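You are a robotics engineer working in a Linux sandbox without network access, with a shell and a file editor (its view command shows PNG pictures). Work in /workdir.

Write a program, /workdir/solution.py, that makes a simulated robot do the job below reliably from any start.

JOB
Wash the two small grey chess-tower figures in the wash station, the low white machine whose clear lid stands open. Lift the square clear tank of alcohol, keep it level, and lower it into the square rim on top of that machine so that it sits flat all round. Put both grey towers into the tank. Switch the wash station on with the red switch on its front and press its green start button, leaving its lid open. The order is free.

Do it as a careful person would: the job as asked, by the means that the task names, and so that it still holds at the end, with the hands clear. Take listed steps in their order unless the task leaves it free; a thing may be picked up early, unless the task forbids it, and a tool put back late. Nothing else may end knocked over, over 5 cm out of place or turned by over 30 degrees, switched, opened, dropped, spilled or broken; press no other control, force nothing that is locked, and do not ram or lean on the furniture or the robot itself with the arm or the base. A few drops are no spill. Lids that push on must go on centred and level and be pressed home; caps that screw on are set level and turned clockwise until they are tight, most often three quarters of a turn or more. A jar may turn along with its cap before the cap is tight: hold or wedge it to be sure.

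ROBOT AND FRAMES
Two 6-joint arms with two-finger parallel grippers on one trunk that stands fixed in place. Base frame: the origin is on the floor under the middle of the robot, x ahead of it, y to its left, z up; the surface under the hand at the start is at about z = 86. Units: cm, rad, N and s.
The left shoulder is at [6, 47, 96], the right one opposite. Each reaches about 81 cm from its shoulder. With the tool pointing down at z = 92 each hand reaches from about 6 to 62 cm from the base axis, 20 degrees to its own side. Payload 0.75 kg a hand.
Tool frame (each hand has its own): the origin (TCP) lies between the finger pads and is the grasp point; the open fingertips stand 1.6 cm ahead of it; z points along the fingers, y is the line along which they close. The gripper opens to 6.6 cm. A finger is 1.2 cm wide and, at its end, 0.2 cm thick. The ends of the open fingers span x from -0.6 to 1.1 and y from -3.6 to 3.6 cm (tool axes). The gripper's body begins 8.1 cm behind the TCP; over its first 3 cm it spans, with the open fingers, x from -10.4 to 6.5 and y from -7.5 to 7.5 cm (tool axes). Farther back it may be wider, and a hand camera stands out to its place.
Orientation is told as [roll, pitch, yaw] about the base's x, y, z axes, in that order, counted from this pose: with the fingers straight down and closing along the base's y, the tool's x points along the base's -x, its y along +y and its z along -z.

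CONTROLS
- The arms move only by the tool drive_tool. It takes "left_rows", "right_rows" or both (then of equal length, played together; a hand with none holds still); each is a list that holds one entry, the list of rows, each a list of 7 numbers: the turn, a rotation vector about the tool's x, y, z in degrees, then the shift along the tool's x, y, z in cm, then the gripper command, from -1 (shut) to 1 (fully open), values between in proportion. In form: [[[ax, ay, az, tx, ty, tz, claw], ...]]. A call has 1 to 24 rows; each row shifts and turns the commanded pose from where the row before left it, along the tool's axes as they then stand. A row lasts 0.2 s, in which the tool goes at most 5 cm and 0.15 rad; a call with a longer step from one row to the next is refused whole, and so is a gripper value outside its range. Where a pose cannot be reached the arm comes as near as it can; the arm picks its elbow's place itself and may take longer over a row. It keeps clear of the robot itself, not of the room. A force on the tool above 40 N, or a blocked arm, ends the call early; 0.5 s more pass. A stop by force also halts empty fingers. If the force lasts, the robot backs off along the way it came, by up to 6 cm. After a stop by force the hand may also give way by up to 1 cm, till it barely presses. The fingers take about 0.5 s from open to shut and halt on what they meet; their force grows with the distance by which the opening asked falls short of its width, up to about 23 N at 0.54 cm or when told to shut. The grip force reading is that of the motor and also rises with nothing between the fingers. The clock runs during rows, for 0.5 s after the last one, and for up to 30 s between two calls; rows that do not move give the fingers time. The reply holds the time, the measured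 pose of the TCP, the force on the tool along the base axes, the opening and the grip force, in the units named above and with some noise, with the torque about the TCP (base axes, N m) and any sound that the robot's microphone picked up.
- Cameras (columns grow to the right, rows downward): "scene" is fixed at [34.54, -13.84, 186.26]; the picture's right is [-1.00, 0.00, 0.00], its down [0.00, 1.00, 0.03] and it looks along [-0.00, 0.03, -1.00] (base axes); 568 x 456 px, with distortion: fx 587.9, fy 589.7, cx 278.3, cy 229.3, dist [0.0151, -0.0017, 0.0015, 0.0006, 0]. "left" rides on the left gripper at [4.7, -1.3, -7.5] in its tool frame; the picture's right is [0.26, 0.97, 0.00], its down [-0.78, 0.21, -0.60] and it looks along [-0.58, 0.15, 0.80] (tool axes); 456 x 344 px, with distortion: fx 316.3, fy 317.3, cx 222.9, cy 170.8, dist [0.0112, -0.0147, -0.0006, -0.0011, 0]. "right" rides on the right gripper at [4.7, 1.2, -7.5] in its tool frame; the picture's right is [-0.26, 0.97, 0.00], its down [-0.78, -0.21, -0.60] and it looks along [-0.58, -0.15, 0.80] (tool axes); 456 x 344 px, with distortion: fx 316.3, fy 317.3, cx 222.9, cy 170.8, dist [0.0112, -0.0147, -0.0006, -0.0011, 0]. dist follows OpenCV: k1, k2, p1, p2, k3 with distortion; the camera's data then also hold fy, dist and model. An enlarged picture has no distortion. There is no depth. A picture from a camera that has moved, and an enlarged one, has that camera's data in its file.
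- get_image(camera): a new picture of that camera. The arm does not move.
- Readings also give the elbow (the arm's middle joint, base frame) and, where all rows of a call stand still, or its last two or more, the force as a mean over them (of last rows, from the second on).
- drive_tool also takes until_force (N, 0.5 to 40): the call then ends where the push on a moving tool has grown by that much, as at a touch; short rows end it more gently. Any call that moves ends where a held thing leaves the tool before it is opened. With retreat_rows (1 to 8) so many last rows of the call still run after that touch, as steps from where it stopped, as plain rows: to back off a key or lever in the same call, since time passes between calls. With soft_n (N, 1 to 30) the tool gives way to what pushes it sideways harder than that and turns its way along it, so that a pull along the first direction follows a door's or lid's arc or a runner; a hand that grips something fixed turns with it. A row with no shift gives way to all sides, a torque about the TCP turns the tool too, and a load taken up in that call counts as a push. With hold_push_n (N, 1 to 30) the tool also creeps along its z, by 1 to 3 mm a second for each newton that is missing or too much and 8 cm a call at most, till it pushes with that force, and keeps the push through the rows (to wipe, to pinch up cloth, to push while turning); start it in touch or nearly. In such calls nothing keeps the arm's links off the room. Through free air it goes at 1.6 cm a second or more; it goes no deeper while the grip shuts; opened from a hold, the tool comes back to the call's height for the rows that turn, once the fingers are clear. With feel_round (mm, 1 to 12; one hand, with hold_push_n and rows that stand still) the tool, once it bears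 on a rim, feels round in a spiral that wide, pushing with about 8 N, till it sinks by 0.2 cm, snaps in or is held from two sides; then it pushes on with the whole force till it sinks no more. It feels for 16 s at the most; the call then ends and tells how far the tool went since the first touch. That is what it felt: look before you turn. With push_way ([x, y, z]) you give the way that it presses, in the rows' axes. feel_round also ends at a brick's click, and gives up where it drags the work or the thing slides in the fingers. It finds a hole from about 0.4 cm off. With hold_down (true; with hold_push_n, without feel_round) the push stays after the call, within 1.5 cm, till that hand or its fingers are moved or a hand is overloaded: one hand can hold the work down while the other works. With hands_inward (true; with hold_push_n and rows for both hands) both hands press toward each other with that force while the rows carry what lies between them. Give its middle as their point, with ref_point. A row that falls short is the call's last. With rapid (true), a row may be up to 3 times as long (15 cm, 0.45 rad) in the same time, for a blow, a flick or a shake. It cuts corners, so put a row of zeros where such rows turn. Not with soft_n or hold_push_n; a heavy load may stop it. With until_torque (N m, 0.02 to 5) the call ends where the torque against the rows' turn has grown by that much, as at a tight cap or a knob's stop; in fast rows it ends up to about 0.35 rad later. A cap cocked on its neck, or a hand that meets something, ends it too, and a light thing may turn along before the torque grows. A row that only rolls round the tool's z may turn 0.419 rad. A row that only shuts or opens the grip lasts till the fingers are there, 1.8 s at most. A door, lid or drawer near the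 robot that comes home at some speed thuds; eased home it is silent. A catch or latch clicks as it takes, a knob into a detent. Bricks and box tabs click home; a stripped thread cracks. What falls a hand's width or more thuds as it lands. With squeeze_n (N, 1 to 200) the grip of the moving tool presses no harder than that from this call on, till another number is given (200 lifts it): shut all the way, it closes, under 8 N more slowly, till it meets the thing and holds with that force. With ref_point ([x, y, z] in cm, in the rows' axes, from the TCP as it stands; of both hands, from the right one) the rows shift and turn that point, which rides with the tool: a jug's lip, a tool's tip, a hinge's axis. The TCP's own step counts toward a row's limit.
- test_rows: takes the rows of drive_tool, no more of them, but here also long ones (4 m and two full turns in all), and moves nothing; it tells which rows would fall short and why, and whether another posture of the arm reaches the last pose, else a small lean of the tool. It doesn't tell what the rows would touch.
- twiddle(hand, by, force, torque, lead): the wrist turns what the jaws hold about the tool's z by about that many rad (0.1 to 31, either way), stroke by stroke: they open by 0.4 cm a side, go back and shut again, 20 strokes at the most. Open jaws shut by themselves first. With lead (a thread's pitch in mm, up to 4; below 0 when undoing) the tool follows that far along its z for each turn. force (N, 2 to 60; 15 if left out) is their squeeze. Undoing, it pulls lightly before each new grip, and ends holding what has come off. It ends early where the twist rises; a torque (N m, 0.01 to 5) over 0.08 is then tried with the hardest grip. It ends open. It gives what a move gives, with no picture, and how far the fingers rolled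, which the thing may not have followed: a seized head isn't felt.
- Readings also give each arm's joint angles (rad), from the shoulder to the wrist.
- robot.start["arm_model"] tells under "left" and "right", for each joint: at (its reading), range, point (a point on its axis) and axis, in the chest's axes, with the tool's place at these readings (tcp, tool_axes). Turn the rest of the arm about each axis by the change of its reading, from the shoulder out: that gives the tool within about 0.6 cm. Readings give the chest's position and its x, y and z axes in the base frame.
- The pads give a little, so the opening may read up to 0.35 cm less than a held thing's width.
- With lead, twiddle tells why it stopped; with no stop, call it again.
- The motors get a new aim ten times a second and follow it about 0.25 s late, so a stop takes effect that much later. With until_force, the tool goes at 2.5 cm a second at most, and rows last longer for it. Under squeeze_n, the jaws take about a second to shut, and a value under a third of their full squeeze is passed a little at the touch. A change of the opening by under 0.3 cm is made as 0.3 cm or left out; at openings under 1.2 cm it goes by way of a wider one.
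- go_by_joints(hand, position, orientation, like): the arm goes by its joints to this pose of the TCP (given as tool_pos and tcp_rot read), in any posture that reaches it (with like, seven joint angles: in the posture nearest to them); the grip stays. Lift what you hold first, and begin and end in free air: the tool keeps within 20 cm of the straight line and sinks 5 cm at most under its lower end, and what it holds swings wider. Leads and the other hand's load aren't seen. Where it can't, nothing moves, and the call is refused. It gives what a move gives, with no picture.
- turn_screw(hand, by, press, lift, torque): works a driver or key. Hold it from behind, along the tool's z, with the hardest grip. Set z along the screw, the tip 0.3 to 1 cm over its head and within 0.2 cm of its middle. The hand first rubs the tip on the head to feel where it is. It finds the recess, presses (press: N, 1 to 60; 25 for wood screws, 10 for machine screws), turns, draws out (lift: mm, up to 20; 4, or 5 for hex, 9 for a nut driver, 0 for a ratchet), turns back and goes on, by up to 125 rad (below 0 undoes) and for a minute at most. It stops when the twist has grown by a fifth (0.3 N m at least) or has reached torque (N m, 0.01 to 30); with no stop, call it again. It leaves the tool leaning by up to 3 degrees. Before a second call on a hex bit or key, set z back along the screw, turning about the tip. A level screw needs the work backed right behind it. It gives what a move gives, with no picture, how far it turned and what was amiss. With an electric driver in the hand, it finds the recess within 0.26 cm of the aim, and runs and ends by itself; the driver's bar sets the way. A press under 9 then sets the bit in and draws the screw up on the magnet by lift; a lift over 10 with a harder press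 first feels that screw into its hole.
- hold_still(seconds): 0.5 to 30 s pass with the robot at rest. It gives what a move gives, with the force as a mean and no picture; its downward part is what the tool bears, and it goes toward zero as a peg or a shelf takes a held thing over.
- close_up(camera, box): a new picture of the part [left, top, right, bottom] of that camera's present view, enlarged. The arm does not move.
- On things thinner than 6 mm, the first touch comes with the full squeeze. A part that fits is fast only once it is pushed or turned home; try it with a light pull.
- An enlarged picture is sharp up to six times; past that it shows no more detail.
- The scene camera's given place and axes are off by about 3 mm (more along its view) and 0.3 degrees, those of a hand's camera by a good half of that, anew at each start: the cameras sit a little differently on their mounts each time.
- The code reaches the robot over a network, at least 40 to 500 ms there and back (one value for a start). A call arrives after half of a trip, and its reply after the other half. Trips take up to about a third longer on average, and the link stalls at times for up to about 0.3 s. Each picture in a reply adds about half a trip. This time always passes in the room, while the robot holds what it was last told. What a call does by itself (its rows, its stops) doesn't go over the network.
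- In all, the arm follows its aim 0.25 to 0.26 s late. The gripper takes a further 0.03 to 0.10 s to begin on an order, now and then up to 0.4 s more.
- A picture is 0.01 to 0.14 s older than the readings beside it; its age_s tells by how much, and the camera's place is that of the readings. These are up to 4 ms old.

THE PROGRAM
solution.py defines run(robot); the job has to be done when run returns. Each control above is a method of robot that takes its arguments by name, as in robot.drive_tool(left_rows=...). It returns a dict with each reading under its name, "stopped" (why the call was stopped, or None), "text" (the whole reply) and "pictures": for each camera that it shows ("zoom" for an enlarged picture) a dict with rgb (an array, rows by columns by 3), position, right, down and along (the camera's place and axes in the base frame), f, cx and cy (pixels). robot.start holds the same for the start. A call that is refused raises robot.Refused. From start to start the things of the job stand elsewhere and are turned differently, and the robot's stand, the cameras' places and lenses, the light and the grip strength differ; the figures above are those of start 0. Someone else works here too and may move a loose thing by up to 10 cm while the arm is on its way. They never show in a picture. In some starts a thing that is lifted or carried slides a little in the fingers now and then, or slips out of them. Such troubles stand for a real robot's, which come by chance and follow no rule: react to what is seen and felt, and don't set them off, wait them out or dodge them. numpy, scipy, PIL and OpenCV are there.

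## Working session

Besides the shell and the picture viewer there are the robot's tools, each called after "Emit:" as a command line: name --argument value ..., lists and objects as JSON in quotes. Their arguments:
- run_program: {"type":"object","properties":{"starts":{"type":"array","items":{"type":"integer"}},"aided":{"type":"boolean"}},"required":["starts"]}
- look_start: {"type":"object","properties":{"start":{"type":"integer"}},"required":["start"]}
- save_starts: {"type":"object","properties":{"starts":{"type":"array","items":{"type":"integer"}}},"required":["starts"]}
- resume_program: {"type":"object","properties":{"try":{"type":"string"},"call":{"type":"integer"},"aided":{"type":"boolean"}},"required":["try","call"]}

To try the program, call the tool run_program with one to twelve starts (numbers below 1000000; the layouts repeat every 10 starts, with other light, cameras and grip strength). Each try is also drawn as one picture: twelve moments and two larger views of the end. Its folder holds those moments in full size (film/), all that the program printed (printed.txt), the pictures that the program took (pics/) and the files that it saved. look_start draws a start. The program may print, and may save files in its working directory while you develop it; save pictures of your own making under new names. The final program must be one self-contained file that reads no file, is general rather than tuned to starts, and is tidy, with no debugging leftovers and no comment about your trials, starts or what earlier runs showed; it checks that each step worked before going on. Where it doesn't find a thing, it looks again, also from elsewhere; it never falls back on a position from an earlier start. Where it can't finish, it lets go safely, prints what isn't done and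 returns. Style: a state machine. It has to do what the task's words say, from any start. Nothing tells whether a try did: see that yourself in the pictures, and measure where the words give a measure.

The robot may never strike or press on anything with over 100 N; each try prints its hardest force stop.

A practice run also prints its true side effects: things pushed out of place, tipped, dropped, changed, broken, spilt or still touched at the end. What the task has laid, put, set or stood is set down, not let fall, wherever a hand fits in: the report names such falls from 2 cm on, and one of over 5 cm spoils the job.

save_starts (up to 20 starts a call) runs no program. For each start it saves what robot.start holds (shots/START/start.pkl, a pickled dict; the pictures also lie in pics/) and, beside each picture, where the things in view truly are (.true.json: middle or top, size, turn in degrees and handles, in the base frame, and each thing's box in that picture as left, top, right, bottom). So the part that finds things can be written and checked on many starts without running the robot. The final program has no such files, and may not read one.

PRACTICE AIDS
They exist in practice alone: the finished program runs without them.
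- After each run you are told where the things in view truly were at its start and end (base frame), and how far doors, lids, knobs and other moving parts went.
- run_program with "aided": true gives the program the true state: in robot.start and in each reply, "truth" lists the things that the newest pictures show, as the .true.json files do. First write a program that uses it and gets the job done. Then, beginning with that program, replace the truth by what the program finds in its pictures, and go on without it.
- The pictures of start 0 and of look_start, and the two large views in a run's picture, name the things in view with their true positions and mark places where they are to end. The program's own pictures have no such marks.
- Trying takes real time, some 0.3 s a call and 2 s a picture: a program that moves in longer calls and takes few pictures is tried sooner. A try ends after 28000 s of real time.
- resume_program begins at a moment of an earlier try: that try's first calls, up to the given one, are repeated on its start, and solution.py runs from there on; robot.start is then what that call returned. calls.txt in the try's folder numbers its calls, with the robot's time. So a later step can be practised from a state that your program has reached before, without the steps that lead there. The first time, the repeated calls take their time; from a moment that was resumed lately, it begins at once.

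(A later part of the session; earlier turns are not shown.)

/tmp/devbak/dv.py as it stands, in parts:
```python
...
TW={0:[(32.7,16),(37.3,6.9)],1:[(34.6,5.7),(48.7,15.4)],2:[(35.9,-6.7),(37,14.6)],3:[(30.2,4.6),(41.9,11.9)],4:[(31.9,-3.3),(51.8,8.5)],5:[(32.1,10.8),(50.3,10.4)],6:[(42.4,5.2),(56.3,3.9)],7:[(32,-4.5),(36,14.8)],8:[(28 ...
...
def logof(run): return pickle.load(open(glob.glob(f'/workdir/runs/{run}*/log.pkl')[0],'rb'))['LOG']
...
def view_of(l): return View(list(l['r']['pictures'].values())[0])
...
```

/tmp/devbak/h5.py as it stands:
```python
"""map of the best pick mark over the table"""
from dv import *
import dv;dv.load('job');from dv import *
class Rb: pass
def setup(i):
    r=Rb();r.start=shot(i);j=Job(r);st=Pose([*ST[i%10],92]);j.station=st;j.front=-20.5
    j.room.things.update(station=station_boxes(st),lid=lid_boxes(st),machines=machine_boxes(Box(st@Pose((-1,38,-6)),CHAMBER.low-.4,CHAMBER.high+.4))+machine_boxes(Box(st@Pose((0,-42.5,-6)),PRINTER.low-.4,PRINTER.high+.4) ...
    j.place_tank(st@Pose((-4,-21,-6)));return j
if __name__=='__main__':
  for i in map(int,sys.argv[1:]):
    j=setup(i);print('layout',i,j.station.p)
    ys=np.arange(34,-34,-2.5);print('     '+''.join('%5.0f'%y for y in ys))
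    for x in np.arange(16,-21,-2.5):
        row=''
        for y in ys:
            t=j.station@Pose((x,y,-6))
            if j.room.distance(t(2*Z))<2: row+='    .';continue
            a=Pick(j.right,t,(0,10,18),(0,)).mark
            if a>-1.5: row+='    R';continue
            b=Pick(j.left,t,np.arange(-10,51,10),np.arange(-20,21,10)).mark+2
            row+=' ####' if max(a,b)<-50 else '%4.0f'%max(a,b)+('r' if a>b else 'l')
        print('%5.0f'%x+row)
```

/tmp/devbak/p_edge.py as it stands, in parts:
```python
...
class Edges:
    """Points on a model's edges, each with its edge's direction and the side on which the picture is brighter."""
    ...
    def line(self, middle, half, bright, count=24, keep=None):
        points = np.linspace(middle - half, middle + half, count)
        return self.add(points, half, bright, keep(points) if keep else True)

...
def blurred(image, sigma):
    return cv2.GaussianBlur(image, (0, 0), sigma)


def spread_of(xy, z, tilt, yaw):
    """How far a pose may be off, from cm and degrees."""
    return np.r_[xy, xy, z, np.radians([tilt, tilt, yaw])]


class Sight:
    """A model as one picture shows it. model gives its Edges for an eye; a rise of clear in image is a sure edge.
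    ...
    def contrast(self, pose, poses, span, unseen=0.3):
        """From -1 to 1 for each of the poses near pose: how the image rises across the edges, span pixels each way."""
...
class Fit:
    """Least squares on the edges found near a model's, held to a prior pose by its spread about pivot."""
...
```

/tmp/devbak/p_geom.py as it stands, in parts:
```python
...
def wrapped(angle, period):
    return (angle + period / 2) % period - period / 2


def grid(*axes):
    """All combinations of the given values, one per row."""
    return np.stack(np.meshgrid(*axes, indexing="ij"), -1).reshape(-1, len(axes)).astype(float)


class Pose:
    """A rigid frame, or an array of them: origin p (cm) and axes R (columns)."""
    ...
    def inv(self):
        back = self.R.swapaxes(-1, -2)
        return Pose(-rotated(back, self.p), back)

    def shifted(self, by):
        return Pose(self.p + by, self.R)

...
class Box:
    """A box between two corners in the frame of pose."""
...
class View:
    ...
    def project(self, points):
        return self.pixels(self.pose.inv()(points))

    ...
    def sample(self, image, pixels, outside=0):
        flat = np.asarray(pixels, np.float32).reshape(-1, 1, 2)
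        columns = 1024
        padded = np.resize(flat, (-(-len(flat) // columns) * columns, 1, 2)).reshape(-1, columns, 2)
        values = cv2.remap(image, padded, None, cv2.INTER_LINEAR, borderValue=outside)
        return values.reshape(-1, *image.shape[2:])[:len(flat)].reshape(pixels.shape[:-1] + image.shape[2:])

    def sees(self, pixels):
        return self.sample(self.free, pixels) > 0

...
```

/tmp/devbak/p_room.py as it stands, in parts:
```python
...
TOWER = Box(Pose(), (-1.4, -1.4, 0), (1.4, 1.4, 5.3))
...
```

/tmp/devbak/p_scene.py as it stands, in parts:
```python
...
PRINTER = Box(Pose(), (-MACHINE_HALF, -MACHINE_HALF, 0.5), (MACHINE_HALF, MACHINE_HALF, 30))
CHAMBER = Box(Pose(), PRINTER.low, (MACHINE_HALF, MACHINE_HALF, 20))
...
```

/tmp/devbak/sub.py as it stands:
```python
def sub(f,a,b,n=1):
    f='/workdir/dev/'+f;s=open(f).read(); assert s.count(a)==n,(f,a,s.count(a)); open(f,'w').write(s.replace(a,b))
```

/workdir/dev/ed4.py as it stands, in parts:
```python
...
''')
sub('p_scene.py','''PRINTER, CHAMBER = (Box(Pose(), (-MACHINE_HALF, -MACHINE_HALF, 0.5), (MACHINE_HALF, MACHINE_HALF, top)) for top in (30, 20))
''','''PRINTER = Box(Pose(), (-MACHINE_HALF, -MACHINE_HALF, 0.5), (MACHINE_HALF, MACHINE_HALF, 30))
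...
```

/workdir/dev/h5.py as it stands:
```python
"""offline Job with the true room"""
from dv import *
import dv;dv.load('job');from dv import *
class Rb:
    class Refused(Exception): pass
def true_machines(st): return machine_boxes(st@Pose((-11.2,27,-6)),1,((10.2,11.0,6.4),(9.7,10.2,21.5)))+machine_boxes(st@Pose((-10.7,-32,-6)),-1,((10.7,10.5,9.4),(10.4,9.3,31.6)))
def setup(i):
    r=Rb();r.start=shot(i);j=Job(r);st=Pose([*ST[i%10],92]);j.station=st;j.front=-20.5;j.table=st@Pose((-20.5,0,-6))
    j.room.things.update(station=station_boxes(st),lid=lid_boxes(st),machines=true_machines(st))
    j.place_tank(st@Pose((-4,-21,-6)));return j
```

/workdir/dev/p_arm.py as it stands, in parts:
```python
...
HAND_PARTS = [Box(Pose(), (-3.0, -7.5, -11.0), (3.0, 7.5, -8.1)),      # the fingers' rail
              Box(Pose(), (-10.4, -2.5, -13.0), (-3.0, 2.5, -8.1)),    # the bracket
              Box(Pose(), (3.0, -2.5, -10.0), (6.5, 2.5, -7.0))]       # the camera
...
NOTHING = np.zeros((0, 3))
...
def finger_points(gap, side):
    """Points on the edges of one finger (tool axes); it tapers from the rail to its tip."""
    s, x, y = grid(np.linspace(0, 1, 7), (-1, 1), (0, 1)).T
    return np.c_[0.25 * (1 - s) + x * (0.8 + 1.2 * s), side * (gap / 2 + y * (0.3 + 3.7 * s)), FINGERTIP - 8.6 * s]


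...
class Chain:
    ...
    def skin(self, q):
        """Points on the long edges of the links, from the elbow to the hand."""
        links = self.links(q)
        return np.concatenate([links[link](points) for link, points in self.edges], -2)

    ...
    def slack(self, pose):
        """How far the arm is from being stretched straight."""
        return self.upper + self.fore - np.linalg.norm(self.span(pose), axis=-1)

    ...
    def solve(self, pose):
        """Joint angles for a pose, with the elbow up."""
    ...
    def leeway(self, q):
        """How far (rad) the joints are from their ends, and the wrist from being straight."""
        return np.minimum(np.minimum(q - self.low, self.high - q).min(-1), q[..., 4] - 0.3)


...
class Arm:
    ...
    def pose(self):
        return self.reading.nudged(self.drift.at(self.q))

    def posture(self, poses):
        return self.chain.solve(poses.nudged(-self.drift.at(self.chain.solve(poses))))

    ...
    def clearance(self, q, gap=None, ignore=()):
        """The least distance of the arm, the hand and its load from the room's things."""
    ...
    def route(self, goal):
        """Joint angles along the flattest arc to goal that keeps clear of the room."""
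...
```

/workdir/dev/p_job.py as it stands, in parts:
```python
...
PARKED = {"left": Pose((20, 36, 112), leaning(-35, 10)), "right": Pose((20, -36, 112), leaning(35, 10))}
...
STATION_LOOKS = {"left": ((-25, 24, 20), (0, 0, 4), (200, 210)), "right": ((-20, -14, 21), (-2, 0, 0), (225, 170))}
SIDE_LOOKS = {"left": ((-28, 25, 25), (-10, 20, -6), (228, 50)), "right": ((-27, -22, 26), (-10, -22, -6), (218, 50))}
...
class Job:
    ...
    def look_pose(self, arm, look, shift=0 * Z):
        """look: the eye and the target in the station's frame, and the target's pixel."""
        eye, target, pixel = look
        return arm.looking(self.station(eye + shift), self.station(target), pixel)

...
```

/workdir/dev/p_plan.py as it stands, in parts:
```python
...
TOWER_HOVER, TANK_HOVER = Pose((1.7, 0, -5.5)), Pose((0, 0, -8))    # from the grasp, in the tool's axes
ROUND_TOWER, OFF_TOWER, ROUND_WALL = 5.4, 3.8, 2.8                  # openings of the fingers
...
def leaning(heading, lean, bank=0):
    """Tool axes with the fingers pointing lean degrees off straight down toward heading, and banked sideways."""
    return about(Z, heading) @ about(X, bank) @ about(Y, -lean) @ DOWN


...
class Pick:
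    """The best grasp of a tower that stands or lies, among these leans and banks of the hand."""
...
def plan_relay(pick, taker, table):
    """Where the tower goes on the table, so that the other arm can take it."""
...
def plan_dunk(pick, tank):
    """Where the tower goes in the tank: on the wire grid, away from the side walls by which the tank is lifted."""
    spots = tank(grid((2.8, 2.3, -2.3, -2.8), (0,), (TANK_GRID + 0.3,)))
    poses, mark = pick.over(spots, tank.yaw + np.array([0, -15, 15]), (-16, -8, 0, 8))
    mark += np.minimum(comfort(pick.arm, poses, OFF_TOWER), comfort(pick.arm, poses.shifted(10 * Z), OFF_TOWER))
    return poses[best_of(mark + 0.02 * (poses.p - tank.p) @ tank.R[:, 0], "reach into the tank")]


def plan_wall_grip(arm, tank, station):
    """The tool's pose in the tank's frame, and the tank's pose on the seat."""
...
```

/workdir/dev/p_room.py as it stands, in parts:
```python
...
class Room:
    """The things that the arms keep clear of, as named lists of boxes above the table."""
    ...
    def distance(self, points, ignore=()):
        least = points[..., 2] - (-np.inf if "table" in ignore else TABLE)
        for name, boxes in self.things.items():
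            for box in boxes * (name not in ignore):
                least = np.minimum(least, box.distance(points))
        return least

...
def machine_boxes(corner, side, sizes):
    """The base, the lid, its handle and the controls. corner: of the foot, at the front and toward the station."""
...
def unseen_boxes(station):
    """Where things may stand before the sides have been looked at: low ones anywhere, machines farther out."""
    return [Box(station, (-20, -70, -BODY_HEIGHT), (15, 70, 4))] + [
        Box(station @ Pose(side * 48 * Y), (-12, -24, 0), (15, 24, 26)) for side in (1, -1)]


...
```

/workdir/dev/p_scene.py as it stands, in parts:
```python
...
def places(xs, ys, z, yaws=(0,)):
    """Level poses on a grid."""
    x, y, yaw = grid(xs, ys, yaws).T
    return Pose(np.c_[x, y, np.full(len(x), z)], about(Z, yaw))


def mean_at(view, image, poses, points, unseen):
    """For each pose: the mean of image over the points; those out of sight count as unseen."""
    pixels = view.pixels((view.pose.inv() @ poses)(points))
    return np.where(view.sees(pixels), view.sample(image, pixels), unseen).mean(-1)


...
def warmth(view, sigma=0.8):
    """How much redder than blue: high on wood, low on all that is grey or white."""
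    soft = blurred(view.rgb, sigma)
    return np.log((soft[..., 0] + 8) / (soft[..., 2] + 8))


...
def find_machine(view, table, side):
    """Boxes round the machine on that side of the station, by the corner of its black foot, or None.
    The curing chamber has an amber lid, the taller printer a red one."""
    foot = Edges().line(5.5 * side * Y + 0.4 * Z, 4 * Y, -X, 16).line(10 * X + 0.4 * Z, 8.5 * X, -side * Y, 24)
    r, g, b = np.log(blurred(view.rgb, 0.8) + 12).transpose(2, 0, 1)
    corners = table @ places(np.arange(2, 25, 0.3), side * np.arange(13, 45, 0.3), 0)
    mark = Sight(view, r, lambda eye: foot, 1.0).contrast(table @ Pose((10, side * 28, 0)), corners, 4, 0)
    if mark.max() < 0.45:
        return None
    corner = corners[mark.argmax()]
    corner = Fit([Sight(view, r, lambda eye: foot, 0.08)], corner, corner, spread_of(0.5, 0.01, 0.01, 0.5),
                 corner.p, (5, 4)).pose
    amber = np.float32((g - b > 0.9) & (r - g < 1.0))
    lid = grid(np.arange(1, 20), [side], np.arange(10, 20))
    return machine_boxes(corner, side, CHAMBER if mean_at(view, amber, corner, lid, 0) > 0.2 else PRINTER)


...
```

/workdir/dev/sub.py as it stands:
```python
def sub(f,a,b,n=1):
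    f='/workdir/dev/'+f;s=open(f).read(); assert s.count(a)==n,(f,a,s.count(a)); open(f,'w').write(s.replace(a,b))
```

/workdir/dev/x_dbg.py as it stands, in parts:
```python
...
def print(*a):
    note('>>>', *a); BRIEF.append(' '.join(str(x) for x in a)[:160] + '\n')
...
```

View /workdir/dev/m.png

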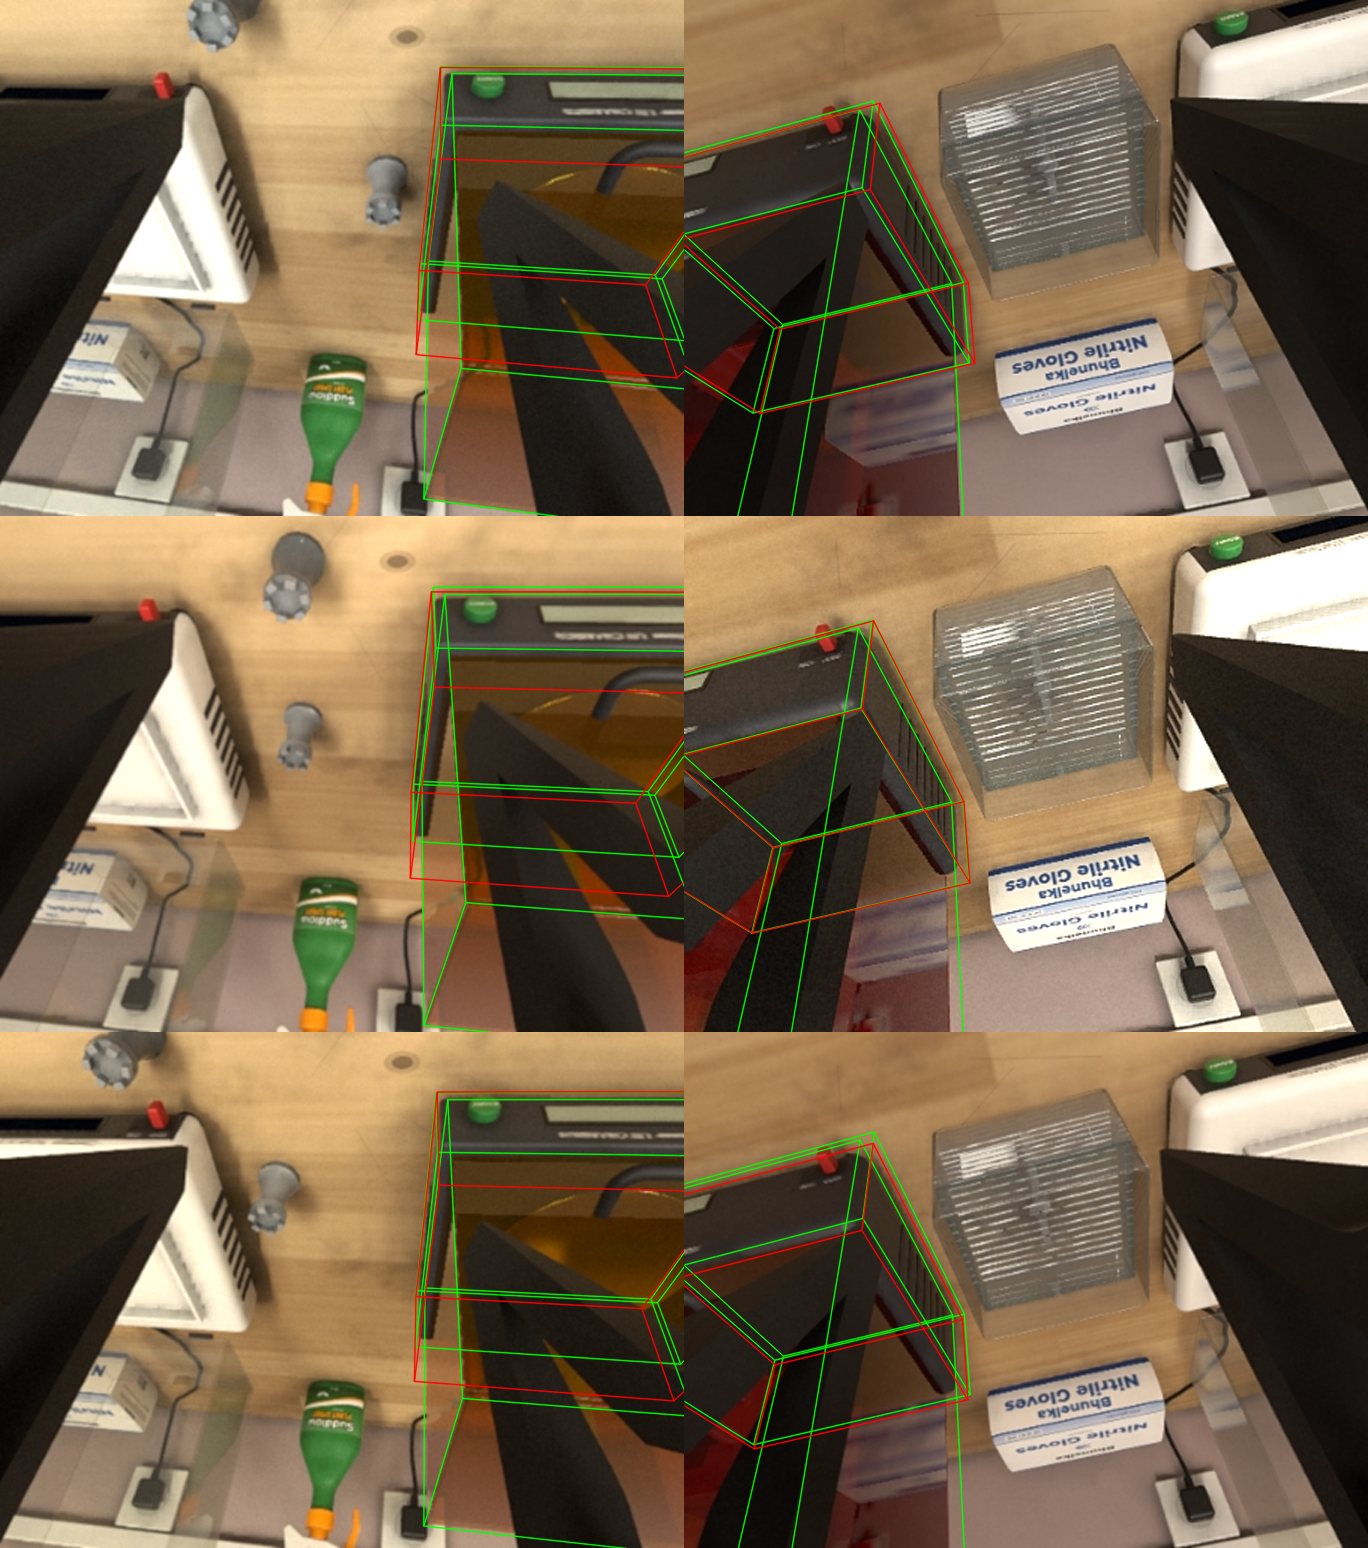

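```bash
cd /workdir/dev; cat > m3.py <<'EOF'
from h5 import *
for f in sorted(glob.glob('/workdir/runs/029_*')):
    for l in logof(f.split('/')[-1]):
        if 'meta' not in l: continue
        m=l['meta'];v=view_of(l);v.pose=Pose(*m['cam']);v.free=m['free'];S=Pose(*m['station']);side=1 if l['kw']['camera']=='left' else -1
        r, g, b = np.log(blurred(v.rgb, 0.8) + 12).transpose(2, 0, 1)
        c=S@Pose((-11.2,27,-6) if side>0 else (-10.7,-32,-6))
        px=v.project(c(grid([0.5], side*np.arange(3,19), np.arange(10, 20))));ok=v.sees(px)
        pc=lambda im:np.percentile(v.sample(im,px[ok]),(10,30,50,70,90)) if ok.any() else 0
        print(f[-3:],side,'lid seen %.2f'%ok.mean(),'g-b',pc(g-b),'r-g',pc(r-g),'2g-r-b',pc(2*g-r-b))
EOF
python m3.py
```

```text
101 1 lid seen 0.09 g-b [0.34 0.59 0.61 0.66 1.  ] r-g [0.19 0.3  0.32 0.33 0.38] 2g-r-b [0.11 0.27 0.28 0.36 0.62]
101 -1 lid seen 0.00 g-b 0 r-g 0 2g-r-b 0
106 1 lid seen 0.08 g-b [0.37 0.6  0.63 0.81 0.98] r-g [0.29 0.35 0.38 0.41 0.44] 2g-r-b [0.09 0.24 0.27 0.4  0.53]
106 -1 lid seen 0.00 g-b 0 r-g 0 2g-r-b 0
123 1 lid seen 0.12 g-b [0.51 0.66 0.92 1.11 1.23] r-g [0.29 0.36 0.42 0.46 0.48] 2g-r-b [0.19 0.3  0.55 0.66 0.74]
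123 -1 lid seen 0.00 g-b 0 r-g 0 2g-r-b 0
130 1 lid seen 0.14 g-b [0.53 0.57 0.6  0.81 1.02] r-g [0.24 0.33 0.33 0.37 0.41] 2g-r-b [0.24 0.24 0.28 0.49 0.63]
130 -1 lid seen 0.00 g-b 0 r-g 0 2g-r-b 0
140 1 lid seen 0.09 g-b [0.31 0.55 0.57 0.63 0.94] r-g [0.18 0.31 0.32 0.35 0.41] 2g-r-b [0.08 0.22 0.24 0.44 0.53]
140 -1 lid seen 0.00 g-b 0 r-g 0 2g-r-b 0
148 1 lid seen 0.11 g-b [0.41 0.6  0.75 0.79 1.42] r-g [0.27 0.35 0.39 0.42 0.49] 2g-r-b [0.11 0.24 0.34 0.4  0.94]
148 -1 lid seen 0.00 g-b 0 r-g 0 2g-r-b 0
153 1 lid seen 0.09 g-b [0.35 0.58 0.6  0.83 1.16] r-g [0.25 0.36 0.38 0.44 0.47] 2g-r-b [0.07 0.21 0.27 0.42 0.68]
153 -1 lid seen 0.00 g-b 0 r-g 0 2g-r-b 0
```

```bash
cd /workdir/dev; cat > m3.py <<'EOF'
from h5 import *
for f in sorted(glob.glob('/workdir/runs/029_*')):
    for l in logof(f.split('/')[-1]):
        if 'meta' not in l: continue
        m=l['meta'];v=view_of(l);v.pose=Pose(*m['cam']);v.free=m['free'];S=Pose(*m['station']);side=1 if l['kw']['camera']=='left' else -1
        c=S@Pose((-11.2,27,-6) if side>0 else (-10.7,-32,-6));w=warmth(v)
        out=[]
        for z in (5,7,7.5,8,8.5,9):
            px=v.project(c(grid([0.3], side*np.arange(2,14), [z])));ok=v.sees(px)
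            out.append('%.1f: %.2f/%.2f'%(z,v.sample(w,px[ok]).mean() if ok.any() else 0,ok.mean()))
        print(f[-3:],side,*out,sep='  ')
EOF
python m3.py
```

```text
101  1  5.0: 0.04/1.00  7.0: 0.75/0.92  7.5: 0.62/0.92  8.0: 0.59/0.92  8.5: 0.67/0.92  9.0: 0.72/0.83
101  -1  5.0: 0.29/1.00  7.0: 0.19/0.58  7.5: 0.11/0.33  8.0: 0.06/0.08  8.5: 0.00/0.00  9.0: 0.00/0.00
106  1  5.0: 0.21/1.00  7.0: 1.25/1.00  7.5: 0.77/0.92  8.0: 0.69/0.92  8.5: 0.66/0.83  9.0: 0.75/0.67
106  -1  5.0: 0.29/0.92  7.0: 0.14/0.42  7.5: 0.11/0.08  8.0: 0.00/0.00  8.5: 0.00/0.00  9.0: 0.00/0.00
123  1  5.0: 0.13/1.00  7.0: 0.74/1.00  7.5: 0.74/0.92  8.0: 0.76/0.92  8.5: 0.85/0.92  9.0: 0.90/0.92
123  -1  5.0: 0.37/1.00  7.0: 0.36/0.67  7.5: 0.30/0.42  8.0: 0.16/0.17  8.5: 0.00/0.00  9.0: 0.00/0.00
130  1  5.0: 0.13/1.00  7.0: 1.19/1.00  7.5: 0.58/1.00  8.0: 0.59/0.92  8.5: 0.61/0.92  9.0: 0.73/0.92
130  -1  5.0: 0.22/1.00  7.0: 0.11/0.25  7.5: 0.07/0.08  8.0: 0.00/0.00  8.5: 0.00/0.00  9.0: 0.00/0.00
140  1  5.0: 0.08/1.00  7.0: 0.93/1.00  7.5: 0.64/0.92  8.0: 0.59/0.92  8.5: 0.65/0.92  9.0: 0.73/0.83
140  -1  5.0: 0.23/1.00  7.0: 0.13/0.25  7.5: 0.00/0.00  8.0: 0.00/0.00  8.5: 0.00/0.00  9.0: 0.00/0.00
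148  1  5.0: 0.10/1.00  7.0: 0.77/0.92  7.5: 0.69/0.92  8.0: 0.68/0.92  8.5: 0.77/0.92  9.0: 0.83/0.92
148  -1  5.0: 0.28/0.92  7.0: 0.22/0.83  7.5: 0.13/0.58  8.0: 0.08/0.33  8.5: 0.07/0.17  9.0: 0.00/0.00
153  1  5.0: 0.08/1.00  7.0: 0.69/1.00  7.5: 0.67/0.92  8.0: 0.66/0.92  8.5: 0.76/0.92  9.0: 0.82/0.92
153  -1  5.0: 0.28/1.00  7.0: 0.22/0.67  7.5: 0.13/0.42  8.0: 0.06/0.25  8.5: 0.00/0.00  9.0: 0.00/0.00
```

```bash
cd /workdir/dev; python - <<'EOF'
from sub import sub
sub('p_scene.py','''    The curing chamber has an amber lid, the taller printer a red one."""
    foot = Edges().line(5.5 * side * Y + 0.4 * Z, 4 * Y, -X, 16).line(10 * X + 0.4 * Z, 8.5 * X, -side * Y, 24)
    r, g, b = np.log(blurred(view.rgb, 0.8) + 12).transpose(2, 0, 1)
    corners = table @ places(np.arange(2, 25, 0.3), side * np.arange(13, 45, 0.3), 0)
    mark = Sight(view, r, lambda eye: foot, 1.0).contrast(table @ Pose((10, side * 28, 0)), corners, 4, 0)
    if mark.max() < 0.45:
        return None
    corner = corners[mark.argmax()]
    corner = Fit([Sight(view, r, lambda eye: foot, 0.08)], corner, corner, spread_of(0.5, 0.01, 0.01, 0.5),
                 corner.p, (5, 4)).pose
    amber = np.float32((g - b > 0.9) & (r - g < 1.0))
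    lid = grid(np.arange(1, 20), [side], np.arange(10, 20))
    return machine_boxes(corner, side, CHAMBER if mean_at(view, amber, corner, lid, 0) > 0.2 else PRINTER)
''','''    The curing chamber shows its amber lid at a height at which the printer's front is still black."""
    foot = Edges().line(5.5 * side * Y + 0.4 * Z, 4 * Y, -X, 16).line(10 * X + 0.4 * Z, 8.5 * X, -side * Y, 24)
    light = np.log(blurred(view.rgb[..., 0], 0.8) + 12)
    corners = table @ places(np.arange(2, 25, 0.3), side * np.arange(13, 45, 0.3), 0)
    mark = Sight(view, light, lambda eye: foot, 0.7).contrast(table @ Pose((10, side * 28, 0)), corners, 4, 0)
    if mark.max() < 0.45:
        return None
    corner = corners[mark.argmax()]
    corner = Fit([Sight(view, light, lambda eye: foot, 0.08)], corner, corner, spread_of(0.5, 0.01, 0.01, 0.5),
                 corner.p, (5, 4)).pose
    amber = mean_at(view, warmth(view), corner, grid((0.3,), side * np.arange(2, 14), (7.5, 8, 8.5)), 0) > 0.33
    return machine_boxes(corner, side, CHAMBER if amber else PRINTER)
''')
sub('m1.py',"lambda eye: foot, 1.0)","lambda eye: foot, 0.7)")
EOF
python m1.py | cut -c1-90
```

```text
101 1 mark 0.76 next 0.39 (array([ 0.07, -0.  ]), np.float64(21.7)) lid seen 0.92 g-b [0.1
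101 -1 mark 0.83 next 0.39 (array([0.32, 0.42]), np.float64(31.8)) lid seen 0.72 g-b [-0.0
106 1 mark 0.73 next 0.40 (array([ 0.35, -0.12]), np.float64(21.7)) lid seen 0.77 g-b [0.1
106 -1 mark 0.82 next 0.39 (array([0.07, 0.04]), np.float64(31.8)) lid seen 0.63 g-b [-0. 
123 1 mark 0.75 next 0.40 (array([-0.02,  0.03]), np.float64(21.7)) lid seen 0.96 g-b [0.2
123 -1 mark 0.81 next 0.39 (array([ 0.79, -0.45]), np.float64(31.8)) lid seen 0.67 g-b [-0
130 1 mark 0.81 next 0.38 (array([ 0.3 , -0.32]), np.float64(21.7)) lid seen 0.88 g-b [0.1
130 -1 mark 0.84 next 0.39 (array([0.33, 0.38]), np.float64(31.8)) lid seen 0.76 g-b [-0.0
140 1 mark 0.79 next 0.40 (array([0.19, 0.08]), np.float64(21.7)) lid seen 0.86 g-b [0.14 
140 -1 mark 0.80 next 0.38 (array([0.33, 0.57]), np.float64(31.8)) lid seen 0.74 g-b [-0.1
148 1 mark 0.74 next 0.43 (array([ 0.02, -0.13]), np.float64(21.7)) lid seen 0.96 g-b [0.1
148 -1 mark 0.81 next 0.39 (array([ 0.39, -0.84]), np.float64(31.8)) lid seen 0.63 g-b [-0
153 1 mark 0.77 next 0.43 (array([-0.06,  0.23]), np.float64(21.7)) lid seen 0.96 g-b [0.1
153 -1 mark 0.83 next 0.39 (array([ 0.4, -0.1]), np.float64(31.8)) lid seen 0.67 g-b [-0.0
```

```bash
cd /workdir/dev; python - <<'EOF'
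from sub import sub
sub('p_scene.py',"lambda eye: foot, 0.7)","lambda eye: foot, 1.0)")
sub('p_scene.py',"    if mark.max() < 0.45:\n        return None\n    corner =","    if mark.max() < 0.38:\n        return None\n    corner =")
sub('m1.py',"lambda eye: foot, 0.7)","lambda eye: foot, 1.0)")
EOF
python m1.py | cut -c1-70; cat k1.py; cat > m4.py <<'EOF'
"""offline: picks, routes and plans for the normal tower places"""
from h5 import *
for i in range(10):
    j=setup(i);L,R=j.left,j.right
    for k,t in enumerate(TW[i]):
        T=Pose([*t,86]);O=Pose([*TW[i][1-k],86])
        j.room.things.update(target=[Box(T,TOWER.low,TOWER.high)],towers=[Box(O,TOWER.low,TOWER.high)])
        t0=time.time();p=Pick(R,T,(0,10,18),(0,));s='%d %s R %.1f lean %.0f h %.0f'%(i,t,p.mark,p.lean,wrapped(p.pose.yaw-180,360))
        if p.mark<-1.5:
            q=Pick(L,T,np.arange(-10,71,10),np.arange(-40,41,10));s+=' | L %.1f lean %.0f bank %.0f h %.0f'%(q.mark,q.lean,q.bank,wrapped(q.pose.yaw-180,360))
            if q.mark+2>p.mark:p=q
        s+=' cpu %.1f'%(time.time()-t0)
        a=p.arm;a.aim=PARKED[a.side];a.q=a.chain.solve(a.aim)
        try:
            q=a.route(p.hover);s+=' route %.1f'%a.clearance(q).min()
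            a.load=p.pose.inv()(T(TOWER.corners()));j.room.things['target']=[]
            g=plan_dunk(p,j.tank) if a is R else plan_relay(p,R,j.table)
            a.aim=p.pose.shifted(6*Z);a.opening=0;a.gap=2.5
            q=a.route(g.shifted((10 if a is R else 4)*Z));s+=' -> %s route %.1f'%(g.p,a.clearance(q).min())
        except Trouble as e: s+=' TROUBLE %s'%e
        a.load=NOTHING;a.opening=a.gap=6.6
        print(s)
    g,seat=plan_wall_grip(R,j.tank,j.station);print('   wall',g.p,g.R[:,2],seat.yaw)
EOF
python m4.py
```

```text
101 1 mark 0.53 next 0.27 (array([ 0.07, -0.  ]), np.float64(21.7)) li
101 -1 mark 0.59 next 0.28 (array([0.32, 0.42]), np.float64(31.8)) lid
106 1 mark 0.51 next 0.29 (array([ 0.35, -0.12]), np.float64(21.7)) li
106 -1 mark 0.58 next 0.28 (array([0.07, 0.04]), np.float64(31.8)) lid
123 1 mark 0.52 next 0.28 (array([-0.02,  0.03]), np.float64(21.7)) li
123 -1 mark 0.57 next 0.28 (array([ 0.79, -0.45]), np.float64(31.8)) l
130 1 mark 0.57 next 0.27 (array([ 0.3 , -0.32]), np.float64(21.7)) li
130 -1 mark 0.60 next 0.28 (array([0.33, 0.38]), np.float64(31.8)) lid
140 1 mark 0.56 next 0.29 (array([0.19, 0.08]), np.float64(21.7)) lid 
140 -1 mark 0.57 next 0.27 (array([0.33, 0.57]), np.float64(31.8)) lid
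148 1 mark 0.52 next 0.30 (array([ 0.02, -0.13]), np.float64(21.7)) li
148 -1 mark 0.58 next 0.28 (array([ 0.4 , -0.16]), np.float64(31.8)) l
153 1 mark 0.54 next 0.30 (array([-0.06,  0.23]), np.float64(21.7)) li
153 -1 mark 0.59 next 0.28 (array([ 0.4, -0.1]), np.float64(31.8)) lid
"""best true clearance of a pick, over where towers can be moved to (within 10 cm of where they start)"""
from h5 import *
def best(j,t,arm,leans,banks,hs=10,short=0):
    h,l,b=grid(np.arange(-180,180,hs),leans,banks).T
    P=Pose(t(4.5*Z),leaning(h,l,b))@Pose(-short*Z);q=arm.posture(P);H=P@TOWER_HOVER
    sl=np.minimum(arm.chain.slack(P),arm.chain.slack(H));lw=np.minimum(arm.chain.leeway(q),arm.chain.leeway(arm.posture(H)))
    ok=(sl>2.5)&(lw>.05)
    if not ok.any(): return -9
    return np.minimum(arm.clearance(q[ok],ROUND_TOWER),arm.clearance(arm.posture(H[ok]),FULL_GAP)).max()
if __name__=='__main__':
  for i in map(int,sys.argv[1:]):
    j=setup(i);print('layout',i,j.station.p,(np.array(TW[i])-ST[i]).ravel())
    ys=np.arange(26,12,-2);print('   '+''.join('%5.0f'%y for y in ys)+'   fine, short')
    starts=np.array(TW[i])-ST[i]
    for x in np.arange(21,-9,-2):
        row=['','']
        for y in ys:
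            t=j.station@Pose((x,y,-6))
            if j.room.distance(t(np.outer([.5,3,5],Z)),["table"]).min()<2.4 or np.linalg.norm(starts-(x,y),axis=1).min()>10: row=[r+'    .' for r in row];continue
            row[0]+='%5.1f'%best(j,t,j.left,np.arange(0,71,10),np.arange(-30,31,10))
            row[1]+='%5.1f'%best(j,t,j.left,np.arange(20,76,5),np.arange(-30,31,10),5,.8) if x>3 else '     '
        if row[0].strip(' .'):print('%3.0f'%x+row[0]+' |'+row[1],flush=True)
0 (32.7, 16) R -143.1 lean 18 h 68 | L -0.0 lean 5 bank 0 h -22 cpu 5.9 route 3.4 -> [33.5 -2.  90.5] route 2.4
0 (37.3, 6.9) R -5.1 lean 18 h 42 | L -0.0 lean 5 bank 0 h -52 cpu 5.0 route 3.3 -> [33.5  4.  90.5] route 3.5
   wall [-6.35  0.    6.5 ] [-0.   -0.5  -0.87] 89.99999999999999
1 (34.6, 5.7) R -1.0 lean 18 h 58 cpu 0.9 route 3.5 -> [ 49.3  -29.    93.35] route 3.5
1 (48.7, 15.4) R -181.8 lean 18 h 55 | L -7.1 lean 45 bank -8 h 65 cpu 3.9 route 1.7 -> [ 33.5 -16.   90.5] route 1.6
   wall [-6.35  0.    6.5 ] [-0.   -0.5  -0.87] 89.99999999999999
2 (35.9, -6.7) R -0.2 lean 5 h 0 cpu 0.5 route 3.5 -> [ 49.3  -29.    93.35] route 2.4
2 (37, 14.6) R -145.3 lean 18 h 62 | L -0.3 lean 12 bank 0 h 2 cpu 5.9 route 2.3 -> [33.5  4.  90.5] route 2.1
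   wall [-6.35  0.    6.5 ] [-0.   -0.5  -0.87] 89.99999999999999
3 (30.2, 4.6) R -1.2 lean 18 h 10 cpu 0.9 route 3.3 -> [ 44.8  -24.    93.35] route 2.8
3 (41.9, 11.9) R -145.4 lean 18 h 58 | L -0.0 lean 5 bank 0 h -72 cpu 4.7 route 2.9 -> [28.5 -5.  90.5] route 2.7
   wall [0.   6.35 6.5 ] [ 0.5   0.   -0.87] 89.99999999999999
4 (31.9, -3.3) R -0.0 lean 5 h 60 cpu 0.6 route 3.4 -> [ 49.3  -29.    93.35] route 3.5
4 (51.8, 8.5) R -159.7 lean 18 h 50 | L -1.1 lean 25 bank 0 h -10 cpu 2.6 route 1.8 -> [33.5  4.  90.5] route 2.4
   wall [-6.35  0.    6.5 ] [-0.   -0.5  -0.87] 89.99999999999999
5 (32.1, 10.8) R -126.2 lean 18 h 65 | L -0.0 lean 5 bank 0 h 110 cpu 6.1 route 3.3 -> [28.5  4.  90.5] route 3.3
5 (50.3, 10.4) R -162.6 lean 18 h 52 | L -0.6 lean 28 bank 0 h 12 cpu 3.8 route 3.0 -> [28.5  4.  90.5] route 2.1
   wall [-6.35  0.    6.5 ] [-0.   -0.5  -0.87] 89.99999999999999
6 (42.4, 5.2) R -126.7 lean 18 h 55 | L -0.2 lean 10 bank 0 h -28 cpu 3.5 route 2.1 -> [38.5 -1.  90.5] route 2.1
6 (56.3, 3.9) R -157.7 lean 18 h 45 | L -2.9 lean 42 bank -2 h -5 cpu 1.6 route 1.2 -> [38.5 -1.  90.5] route 1.7
   wall [-6.35  0.    6.5 ] [-0.   -0.5  -0.87] 89.99999999999999
7 (32, -4.5) R -0.0 lean 5 h 58 cpu 0.6 route 3.4 -> [ 49.3  -29.    93.35] route 3.5
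7 (36, 14.8) R -144.2 lean 18 h 65 | L -0.1 lean 8 bank 0 h 0 cpu 5.6 route 2.3 -> [33.5  4.  90.5] route 2.2
   wall [-6.35  0.    6.5 ] [-0.   -0.5  -0.87] 89.99999999999999
8 (28.2, 15) R -134.0 lean 18 h 70 | L -0.0 lean 5 bank 0 h -17 cpu 6.1 route 3.4 -> [28.5  4.  90.5] route 2.5
8 (56.3, 11.5) R -192.8 lean 18 h 50 | L -2.4 lean 55 bank -8 h 31 cpu 2.2 route 1.6 -> [28.5  4.  90.5] route 1.9
   wall [-6.35  0.    6.5 ] [-0.   -0.5  -0.87] 89.99999999999999
9 (44.7, 10.4) R -146.5 lean 18 h 55 | L -6.8 lean 48 bank -20 h 80 cpu 4.1 route 2.4 -> [33.5  1.  90.5] route 0.8
9 (51.5, 2.5) R -138.6 lean 18 h 48 | L -3.7 lean 25 bank 20 h -64 cpu 2.0 route 1.4 -> [33.5  1.  90.5] route 3.4
   wall [-6.35  0.    6.5 ] [-0.   -0.5  -0.87] 89.99999999999999
```

```bash
cd /workdir/dev; for r in 017_start1 018_start9 019_start21 021_start13 022_start9 023_start9 024_start21 025_start31 025_start39 025_start36 025_start38; do echo $r; grep -h "pick left" ../runs/$r/notes.txt; done; cat k5.py
```

```text
017_start1
    pick left mark -6.1 lean 50.0 bank 0.0 heading 40
018_start9
    pick left mark -6.0 lean 40.0 bank 0.0 heading -10
    pick left mark -10.5 lean 50.0 bank 0.0 heading 40
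019_start21
    pick left mark -9.8 lean 50.0 bank 0.0 heading 40
021_start13
    pick left mark -0.1 lean 10.0 bank 0.0 heading -40
    pick left mark -0.1 lean 0.0 bank 0.0 heading -100
    pick left mark -0.1 lean 10.0 bank 0.0 heading -40
022_start9
    pick left mark -6.0 lean 40.0 bank 0.0 heading -10
    pick left mark -9.4 lean 60.0 bank -20.0 heading 81
023_start9
    pick left mark -6.0 lean 40.0 bank 0.0 heading -10
    pick left mark -9.5 lean 60.0 bank -20.0 heading 81
    pick left mark -9.5 lean 60.0 bank -20.0 heading 81
024_start21
    pick left mark -9.8 lean 50.0 bank 0.0 heading 40
025_start31
    pick left mark -7.2 lean 50.0 bank 0.0 heading 40
025_start39
    pick left mark -6.1 lean 30.0 bank -10.0 heading 6
    pick left mark -10.4 lean 60.0 bank -20.0 heading 81
    pick left mark -19.8 lean 70.0 bank -30.0 heading 54
025_start36
    pick left mark -0.4 lean 20.0 bank 0.0 heading 0
    pick left mark -1.6 lean 40.0 bank 0.0 heading -10
    pick left mark -4.5 lean 60.0 bank -20.0 heading 41
025_start38
    pick left mark -0.1 lean 0.0 bank 0.0 heading -10
    pick left mark -8.2 lean 60.0 bank -10.0 heading 37
    pick left mark -124.8 lean 60.0 bank 0.0 heading -20
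    pick left mark -124.8 lean 60.0 bank 0.0 heading -20
    pick left mark -124.8 lean 60.0 bank 0.0 heading -20
    pick left mark -124.8 lean 60.0 bank 0.0 heading -20
    pick left mark -124.8 lean 60.0 bank 0.0 heading -20
from h5 import *
def parts(j,a,P,gap):
    q=a.posture(P);out=[]
    for nm,pts in (('rail',P(HAND_PARTS[0].skin(2.6))),('brk',P(HAND_PARTS[1].skin(2.6))),('cam',P(HAND_PARTS[2].skin(2.6))),('fing',P(np.vstack([finger_points(gap,1),finger_points(gap,-1)]))),('link',a.chain.skin(q))):
        ds={k:min(b.distance(pts).min() for b in v) for k,v in j.room.things.items() if v};ds['table']=pts[:,2].min()-86
        k=min(ds,key=ds.get);d=ds[k]-(.4 if nm=='link' else 0)
        if d<1.6: out.append('%s-%s %.1f'%(nm,k[:4],d))
    return ' '.join(out)+' sl %.1f lw %.2f'%(a.chain.slack(P),a.chain.leeway(q))
def best(j,t,short,gap,z=4.5,least=2.5):
    a=j.left;x=grid(np.arange(-90,100,10),np.arange(20,81,10),np.arange(-40,41,10))
    for step in (4,2,1,0):
        h,l,b=x.T;P=Pose(t(z*Z),leaning(h,l,b))@Pose(-short*Z);q=a.posture(P)
        s=np.minimum(a.chain.slack(P)-least+1,(a.chain.leeway(q)-.05)*20+1);ok=s>0
        s[ok]=np.minimum(s[ok],a.clearance(q[ok],gap));s[~ok]=-9
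        top=x[np.argsort(-s)[:5]];k=s.argmax();Pk=P[k]
        x=(top[:,None]+step*grid(*[(-1,0,1)]*3)).reshape(-1,3)
    return '%.1f'%s[k],top[0],parts(j,a,Pk,gap),'| hover',parts(j,a,Pk@TOWER_HOVER,6.6)
for i,pts in ((8,[(18.5,15.4),(19,20),(17,22),(16,17),(15,23.4)]),(6,[(9,15),(9,20),(7,23)]),(9,[(9.1,14.4),(-6.3,23.4),(3,23.4)])):
    j=setup(i)
    for x,y in pts:
        for short,gap,z in ((0,5.4,4.5),(.9,4.4,4.8)): print(i,x,y,*best(j,j.station@Pose((x,y,-6)),short,gap,z),flush=True)
```

```bash
cd /workdir/dev; cat > m5.py <<'EOF'
from h5 import *
def parts(j,a,P,gap):
    q=a.posture(P);out=[]
    for nm,pts in (('rail',P(HAND_PARTS[0].skin(2.6))),('brk',P(HAND_PARTS[1].skin(2.6))),('cam',P(HAND_PARTS[2].skin(2.6))),('fing',P(np.vstack([finger_points(gap,1),finger_points(gap,-1)]))),('link',a.chain.skin(q))):
        ds={k:min(b.distance(pts).min() for b in v) for k,v in j.room.things.items() if v and k!='target'};ds['table']=pts[:,2].min()-86
        k=min(ds,key=ds.get);d=ds[k]-(.4 if nm=='link' else 0)
        if d<2.2: out.append('%s-%s %.1f'%(nm,k[:4],d))
    return ' '.join(out)+' sl %.1f lw %.2f q %s'%(a.chain.slack(P),a.chain.leeway(q),q)
if __name__=='__main__':
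  for i,k,both in ((1,1,0),(9,0,0),(9,1,1),(6,1,0),(8,1,0)):
    j=setup(i);L=j.left;T=Pose([*TW[i][k],86]);O=Pose([*TW[i][1-k],86])
    j.room.things.update(target=[Box(T,TOWER.low,TOWER.high)],towers=[Box(O,TOWER.low,TOWER.high)]*both)
    p=Pick(L,T,np.arange(-10,71,10),np.arange(-40,41,10))
    print(i,k,'%.1f'%p.mark,p.lean,p.bank,wrapped(p.pose.yaw-180,360).round(),parts(j,L,p.pose,ROUND_TOWER),'\n      hover',parts(j,L,p.hover,6.6))
    if i in(1,9) and not both:
      for h,l,b in ((40,50,0),(81,60,-20)):
        P=Pose(T(4.5*Z),leaning(h,l,b));print('   old',h,l,b,parts(j,L,P,ROUND_TOWER),'\n      hover',parts(j,L,P@TOWER_HOVER,6.6))
EOF
python m5.py
```

```text
1 1 -7.1 45.0 -7.5 65.0 brk-mach 0.6 fing-mach 0.6 sl 5.8 lw 0.44 q [ 0.9   0.78  1.08 -0.77  1.51  2.1 ] 
      hover cam-stat 1.7 sl 3.8 lw 0.40 q [ 0.99  0.83  0.9  -0.75  1.66  2.08]
   old 40 50 0 rail-mach 1.2 brk-mach 2.0 fing-mach 0.1 sl 8.3 lw 0.51 q [ 0.93  0.71  1.26 -0.9   1.36  1.91] 
      hover cam-stat 2.1 sl 7.4 lw 0.52 q [ 1.03  0.7   1.2  -0.86  1.48  1.92]
   old 81 60 -20 cam-stat 0.7 fing-mach 1.3 link-stat 1.0 sl -0.0 lw -0.09 q [ 0.92  1.31  0.2  -1.04  2.1   2.2 ] 
      hover rail-stat -0.2 cam-stat -2.5 fing-stat 1.1 link-stat 1.3 sl -3.8 lw -0.07 q [ 0.99  1.3   0.2  -1.03  2.17  2.22]
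9 0 -6.8 47.5 -20.0 80.0 brk-mach 0.8 fing-mach 0.8 sl 5.7 lw 0.41 q [ 1.04  0.81  1.07 -0.86  1.53  2.4 ] 
      hover  sl 3.3 lw 0.34 q [ 1.13  0.88  0.86 -0.84  1.69  2.35]
   old 40 50 0 brk-mach 2.0 fing-mach 0.1 sl 6.4 lw 0.44 q [ 1.04  0.78  1.12 -0.86  1.48  1.93] 
      hover  sl 4.9 lw 0.42 q [ 1.14  0.8   1.01 -0.83  1.62  1.92]
   old 81 60 -20 cam-stat 0.7 fing-mach 1.3 link-stat 1.5 sl -1.9 lw -0.09 q [ 1.02  1.31  0.2  -1.01  2.18  2.26] 
      hover rail-stat 1.1 cam-stat -1.9 fing-stat 2.2 link-stat 1.7 sl -6.1 lw -0.08 q [ 1.08  1.3   0.2  -1.    2.24  2.29]
9 1 -3.7 25.0 20.0 -64.0 cam-towe 2.2 fing-stat 1.7 link-mach 1.4 sl 5.0 lw 0.46 q [ 0.86  0.76  1.01 -0.34  0.91 -0.03] 
      hover rail-mach 1.4 cam-mach 1.4 sl 7.8 lw 0.60 q [ 0.88  0.57  1.23 -0.36  0.9  -0.  ]
6 1 -2.8 50.0 -15.0 22.0 rail-mach 1.6 fing-stat 1.6 sl 6.3 lw 0.42 q [ 0.87  0.79  1.12 -0.93  0.72  1.64] 
      hover rail-mach 1.7 sl 9.3 lw 0.45 q [ 0.95  0.64  1.32 -1.    0.75  1.77]
8 1 -2.4 55.0 -7.5 31.0 rail-stat 1.6 fing-stat 1.9 link-mach 1.7 sl 7.7 lw 0.46 q [ 0.86  0.76  1.22 -1.09  0.98  1.84] 
      hover cam-stat 1.6 fing-stat 2.1 sl 9.2 lw 0.57 q [ 0.94  0.65  1.31 -1.03  1.04  1.85]
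```

```bash
cd /workdir/dev; cat > m6.py <<'EOF'
"""routes of orient with the unseen boxes"""
from h5 import *
for i in (0,3,5,6,9,101,148,130):
    j=setup(i);true=dict(j.room.things)
    j.room.things=dict(station=true['station'],lid=true['lid'],unseen=unseen_boxes(j.station));T=Room();T.things=true
    for a in j.arms:
        s='%d %s'%(i,a.side)
        goals=[PARKED[a.side],j.look_pose(a,STATION_LOOKS[a.side]),j.look_pose(a,SIDE_LOOKS[a.side]),j.look_pose(a,SIDE_LOOKS[a.side],3*Z-2*X),PARKED[a.side]]
        for g in goals:
            a.room=j.room
            try:
                q=a.route(g);c=a.clearance(q).min();a.room=T;s+=' | %.1f true %.1f sl %.0f lw %.2f'%(c,a.clearance(q).min(),a.chain.slack(g),a.chain.leeway(q[-1]))
            except Trouble as e: s+=' | TROUBLE'
            a.aim=g
        print(s)
EOF
python m6.py
```

```text
0 left | 6.7 true 13.5 sl 22 lw 0.51 | 1.6 true 6.5 sl 14 lw 0.87 | 1.6 true 6.5 sl 12 lw 0.76 | 3.7 true 8.6 sl 11 lw 0.66 | 7.2 true 11.5 sl 22 lw 0.51
0 right | 7.7 true 13.4 sl 22 lw 0.51 | 3.2 true 8.9 sl 13 lw 0.82 | 3.1 true 8.6 sl 18 lw 0.69 | 3.6 true 8.6 sl 16 lw 0.59 | 7.1 true 10.9 sl 22 lw 0.51
3 left | 4.9 true 10.5 sl 22 lw 0.51 | 1.8 true 6.6 sl 19 lw 0.84 | 1.8 true 6.7 sl 17 lw 0.76 | 3.6 true 8.8 sl 15 lw 0.65 | 6.2 true 11.0 sl 22 lw 0.51
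3 right | 4.2 true 8.1 sl 22 lw 0.51 | 4.2 true 8.4 sl 13 lw 0.84 | 3.6 true 8.6 sl 18 lw 0.67 | 3.6 true 8.6 sl 16 lw 0.56 | 6.1 true 8.1 sl 22 lw 0.51
5 left | 2.7 true 8.5 sl 22 lw 0.51 | 1.9 true 6.7 sl 16 lw 0.85 | 1.9 true 6.7 sl 14 lw 0.75 | 3.7 true 8.9 sl 13 lw 0.64 | 6.2 true 10.7 sl 22 lw 0.51
5 right | 4.5 true 9.2 sl 22 lw 0.51 | 3.4 true 8.9 sl 15 lw 0.86 | 3.6 true 8.7 sl 20 lw 0.66 | 3.6 true 8.7 sl 18 lw 0.55 | 6.2 true 10.2 sl 22 lw 0.51
6 left | 6.8 true 17.8 sl 22 lw 0.51 | 1.7 true 6.2 sl 8 lw 0.94 | 1.7 true 6.5 sl 8 lw 0.71 | 3.6 true 8.8 sl 6 lw 0.61 | 7.2 true 11.6 sl 22 lw 0.51
6 right | 8.3 true 16.3 sl 22 lw 0.51 | 4.3 true 8.9 sl 12 lw 0.79 | 3.5 true 8.6 sl 16 lw 0.71 | 3.6 true 8.6 sl 15 lw 0.61 | 7.1 true 10.9 sl 22 lw 0.51
9 left | 6.4 true 14.2 sl 22 lw 0.51 | 1.6 true 6.3 sl 11 lw 0.91 | 1.6 true 6.5 sl 9 lw 0.72 | 3.6 true 8.7 sl 8 lw 0.62 | 7.2 true 11.6 sl 22 lw 0.51
9 right | 10.8 true 15.5 sl 22 lw 0.51 | 4.1 true 8.9 sl 15 lw 0.83 | 3.2 true 8.6 sl 19 lw 0.68 | 3.6 true 8.6 sl 17 lw 0.58 | 7.1 true 10.9 sl 22 lw 0.51
101 left | 8.0 true 13.7 sl 22 lw 0.51 | 1.8 true 6.5 sl 14 lw 0.87 | 1.8 true 6.5 sl 13 lw 0.76 | 3.6 true 8.9 sl 11 lw 0.66 | 7.2 true 11.7 sl 22 lw 0.51
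101 right | 8.2 true 13.2 sl 22 lw 0.51 | 3.3 true 9.0 sl 13 lw 0.82 | 3.2 true 8.7 sl 18 lw 0.69 | 3.6 true 8.7 sl 16 lw 0.59 | 7.1 true 11.0 sl 22 lw 0.51
148 left | 4.1 true 10.0 sl 22 lw 0.51 | 1.6 true 6.4 sl 16 lw 0.85 | 1.6 true 6.4 sl 14 lw 0.76 | 3.6 true 8.6 sl 13 lw 0.64 | 6.1 true 10.6 sl 22 lw 0.51
148 right | 4.9 true 9.2 sl 22 lw 0.51 | 3.3 true 8.9 sl 15 lw 0.86 | 3.6 true 8.6 sl 20 lw 0.66 | 3.6 true 8.6 sl 18 lw 0.55 | 6.2 true 10.2 sl 22 lw 0.51
130 left | 7.0 true 13.5 sl 22 lw 0.51 | 1.8 true 6.7 sl 14 lw 0.87 | 1.8 true 6.7 sl 12 lw 0.76 | 3.6 true 8.8 sl 11 lw 0.66 | 7.2 true 11.6 sl 22 lw 0.51
130 right | 9.3 true 13.9 sl 22 lw 0.51 | 3.3 true 8.9 sl 13 lw 0.82 | 3.2 true 8.6 sl 18 lw 0.70 | 3.6 true 8.6 sl 16 lw 0.59 | 7.1 true 10.9 sl 22 lw 0.51
```

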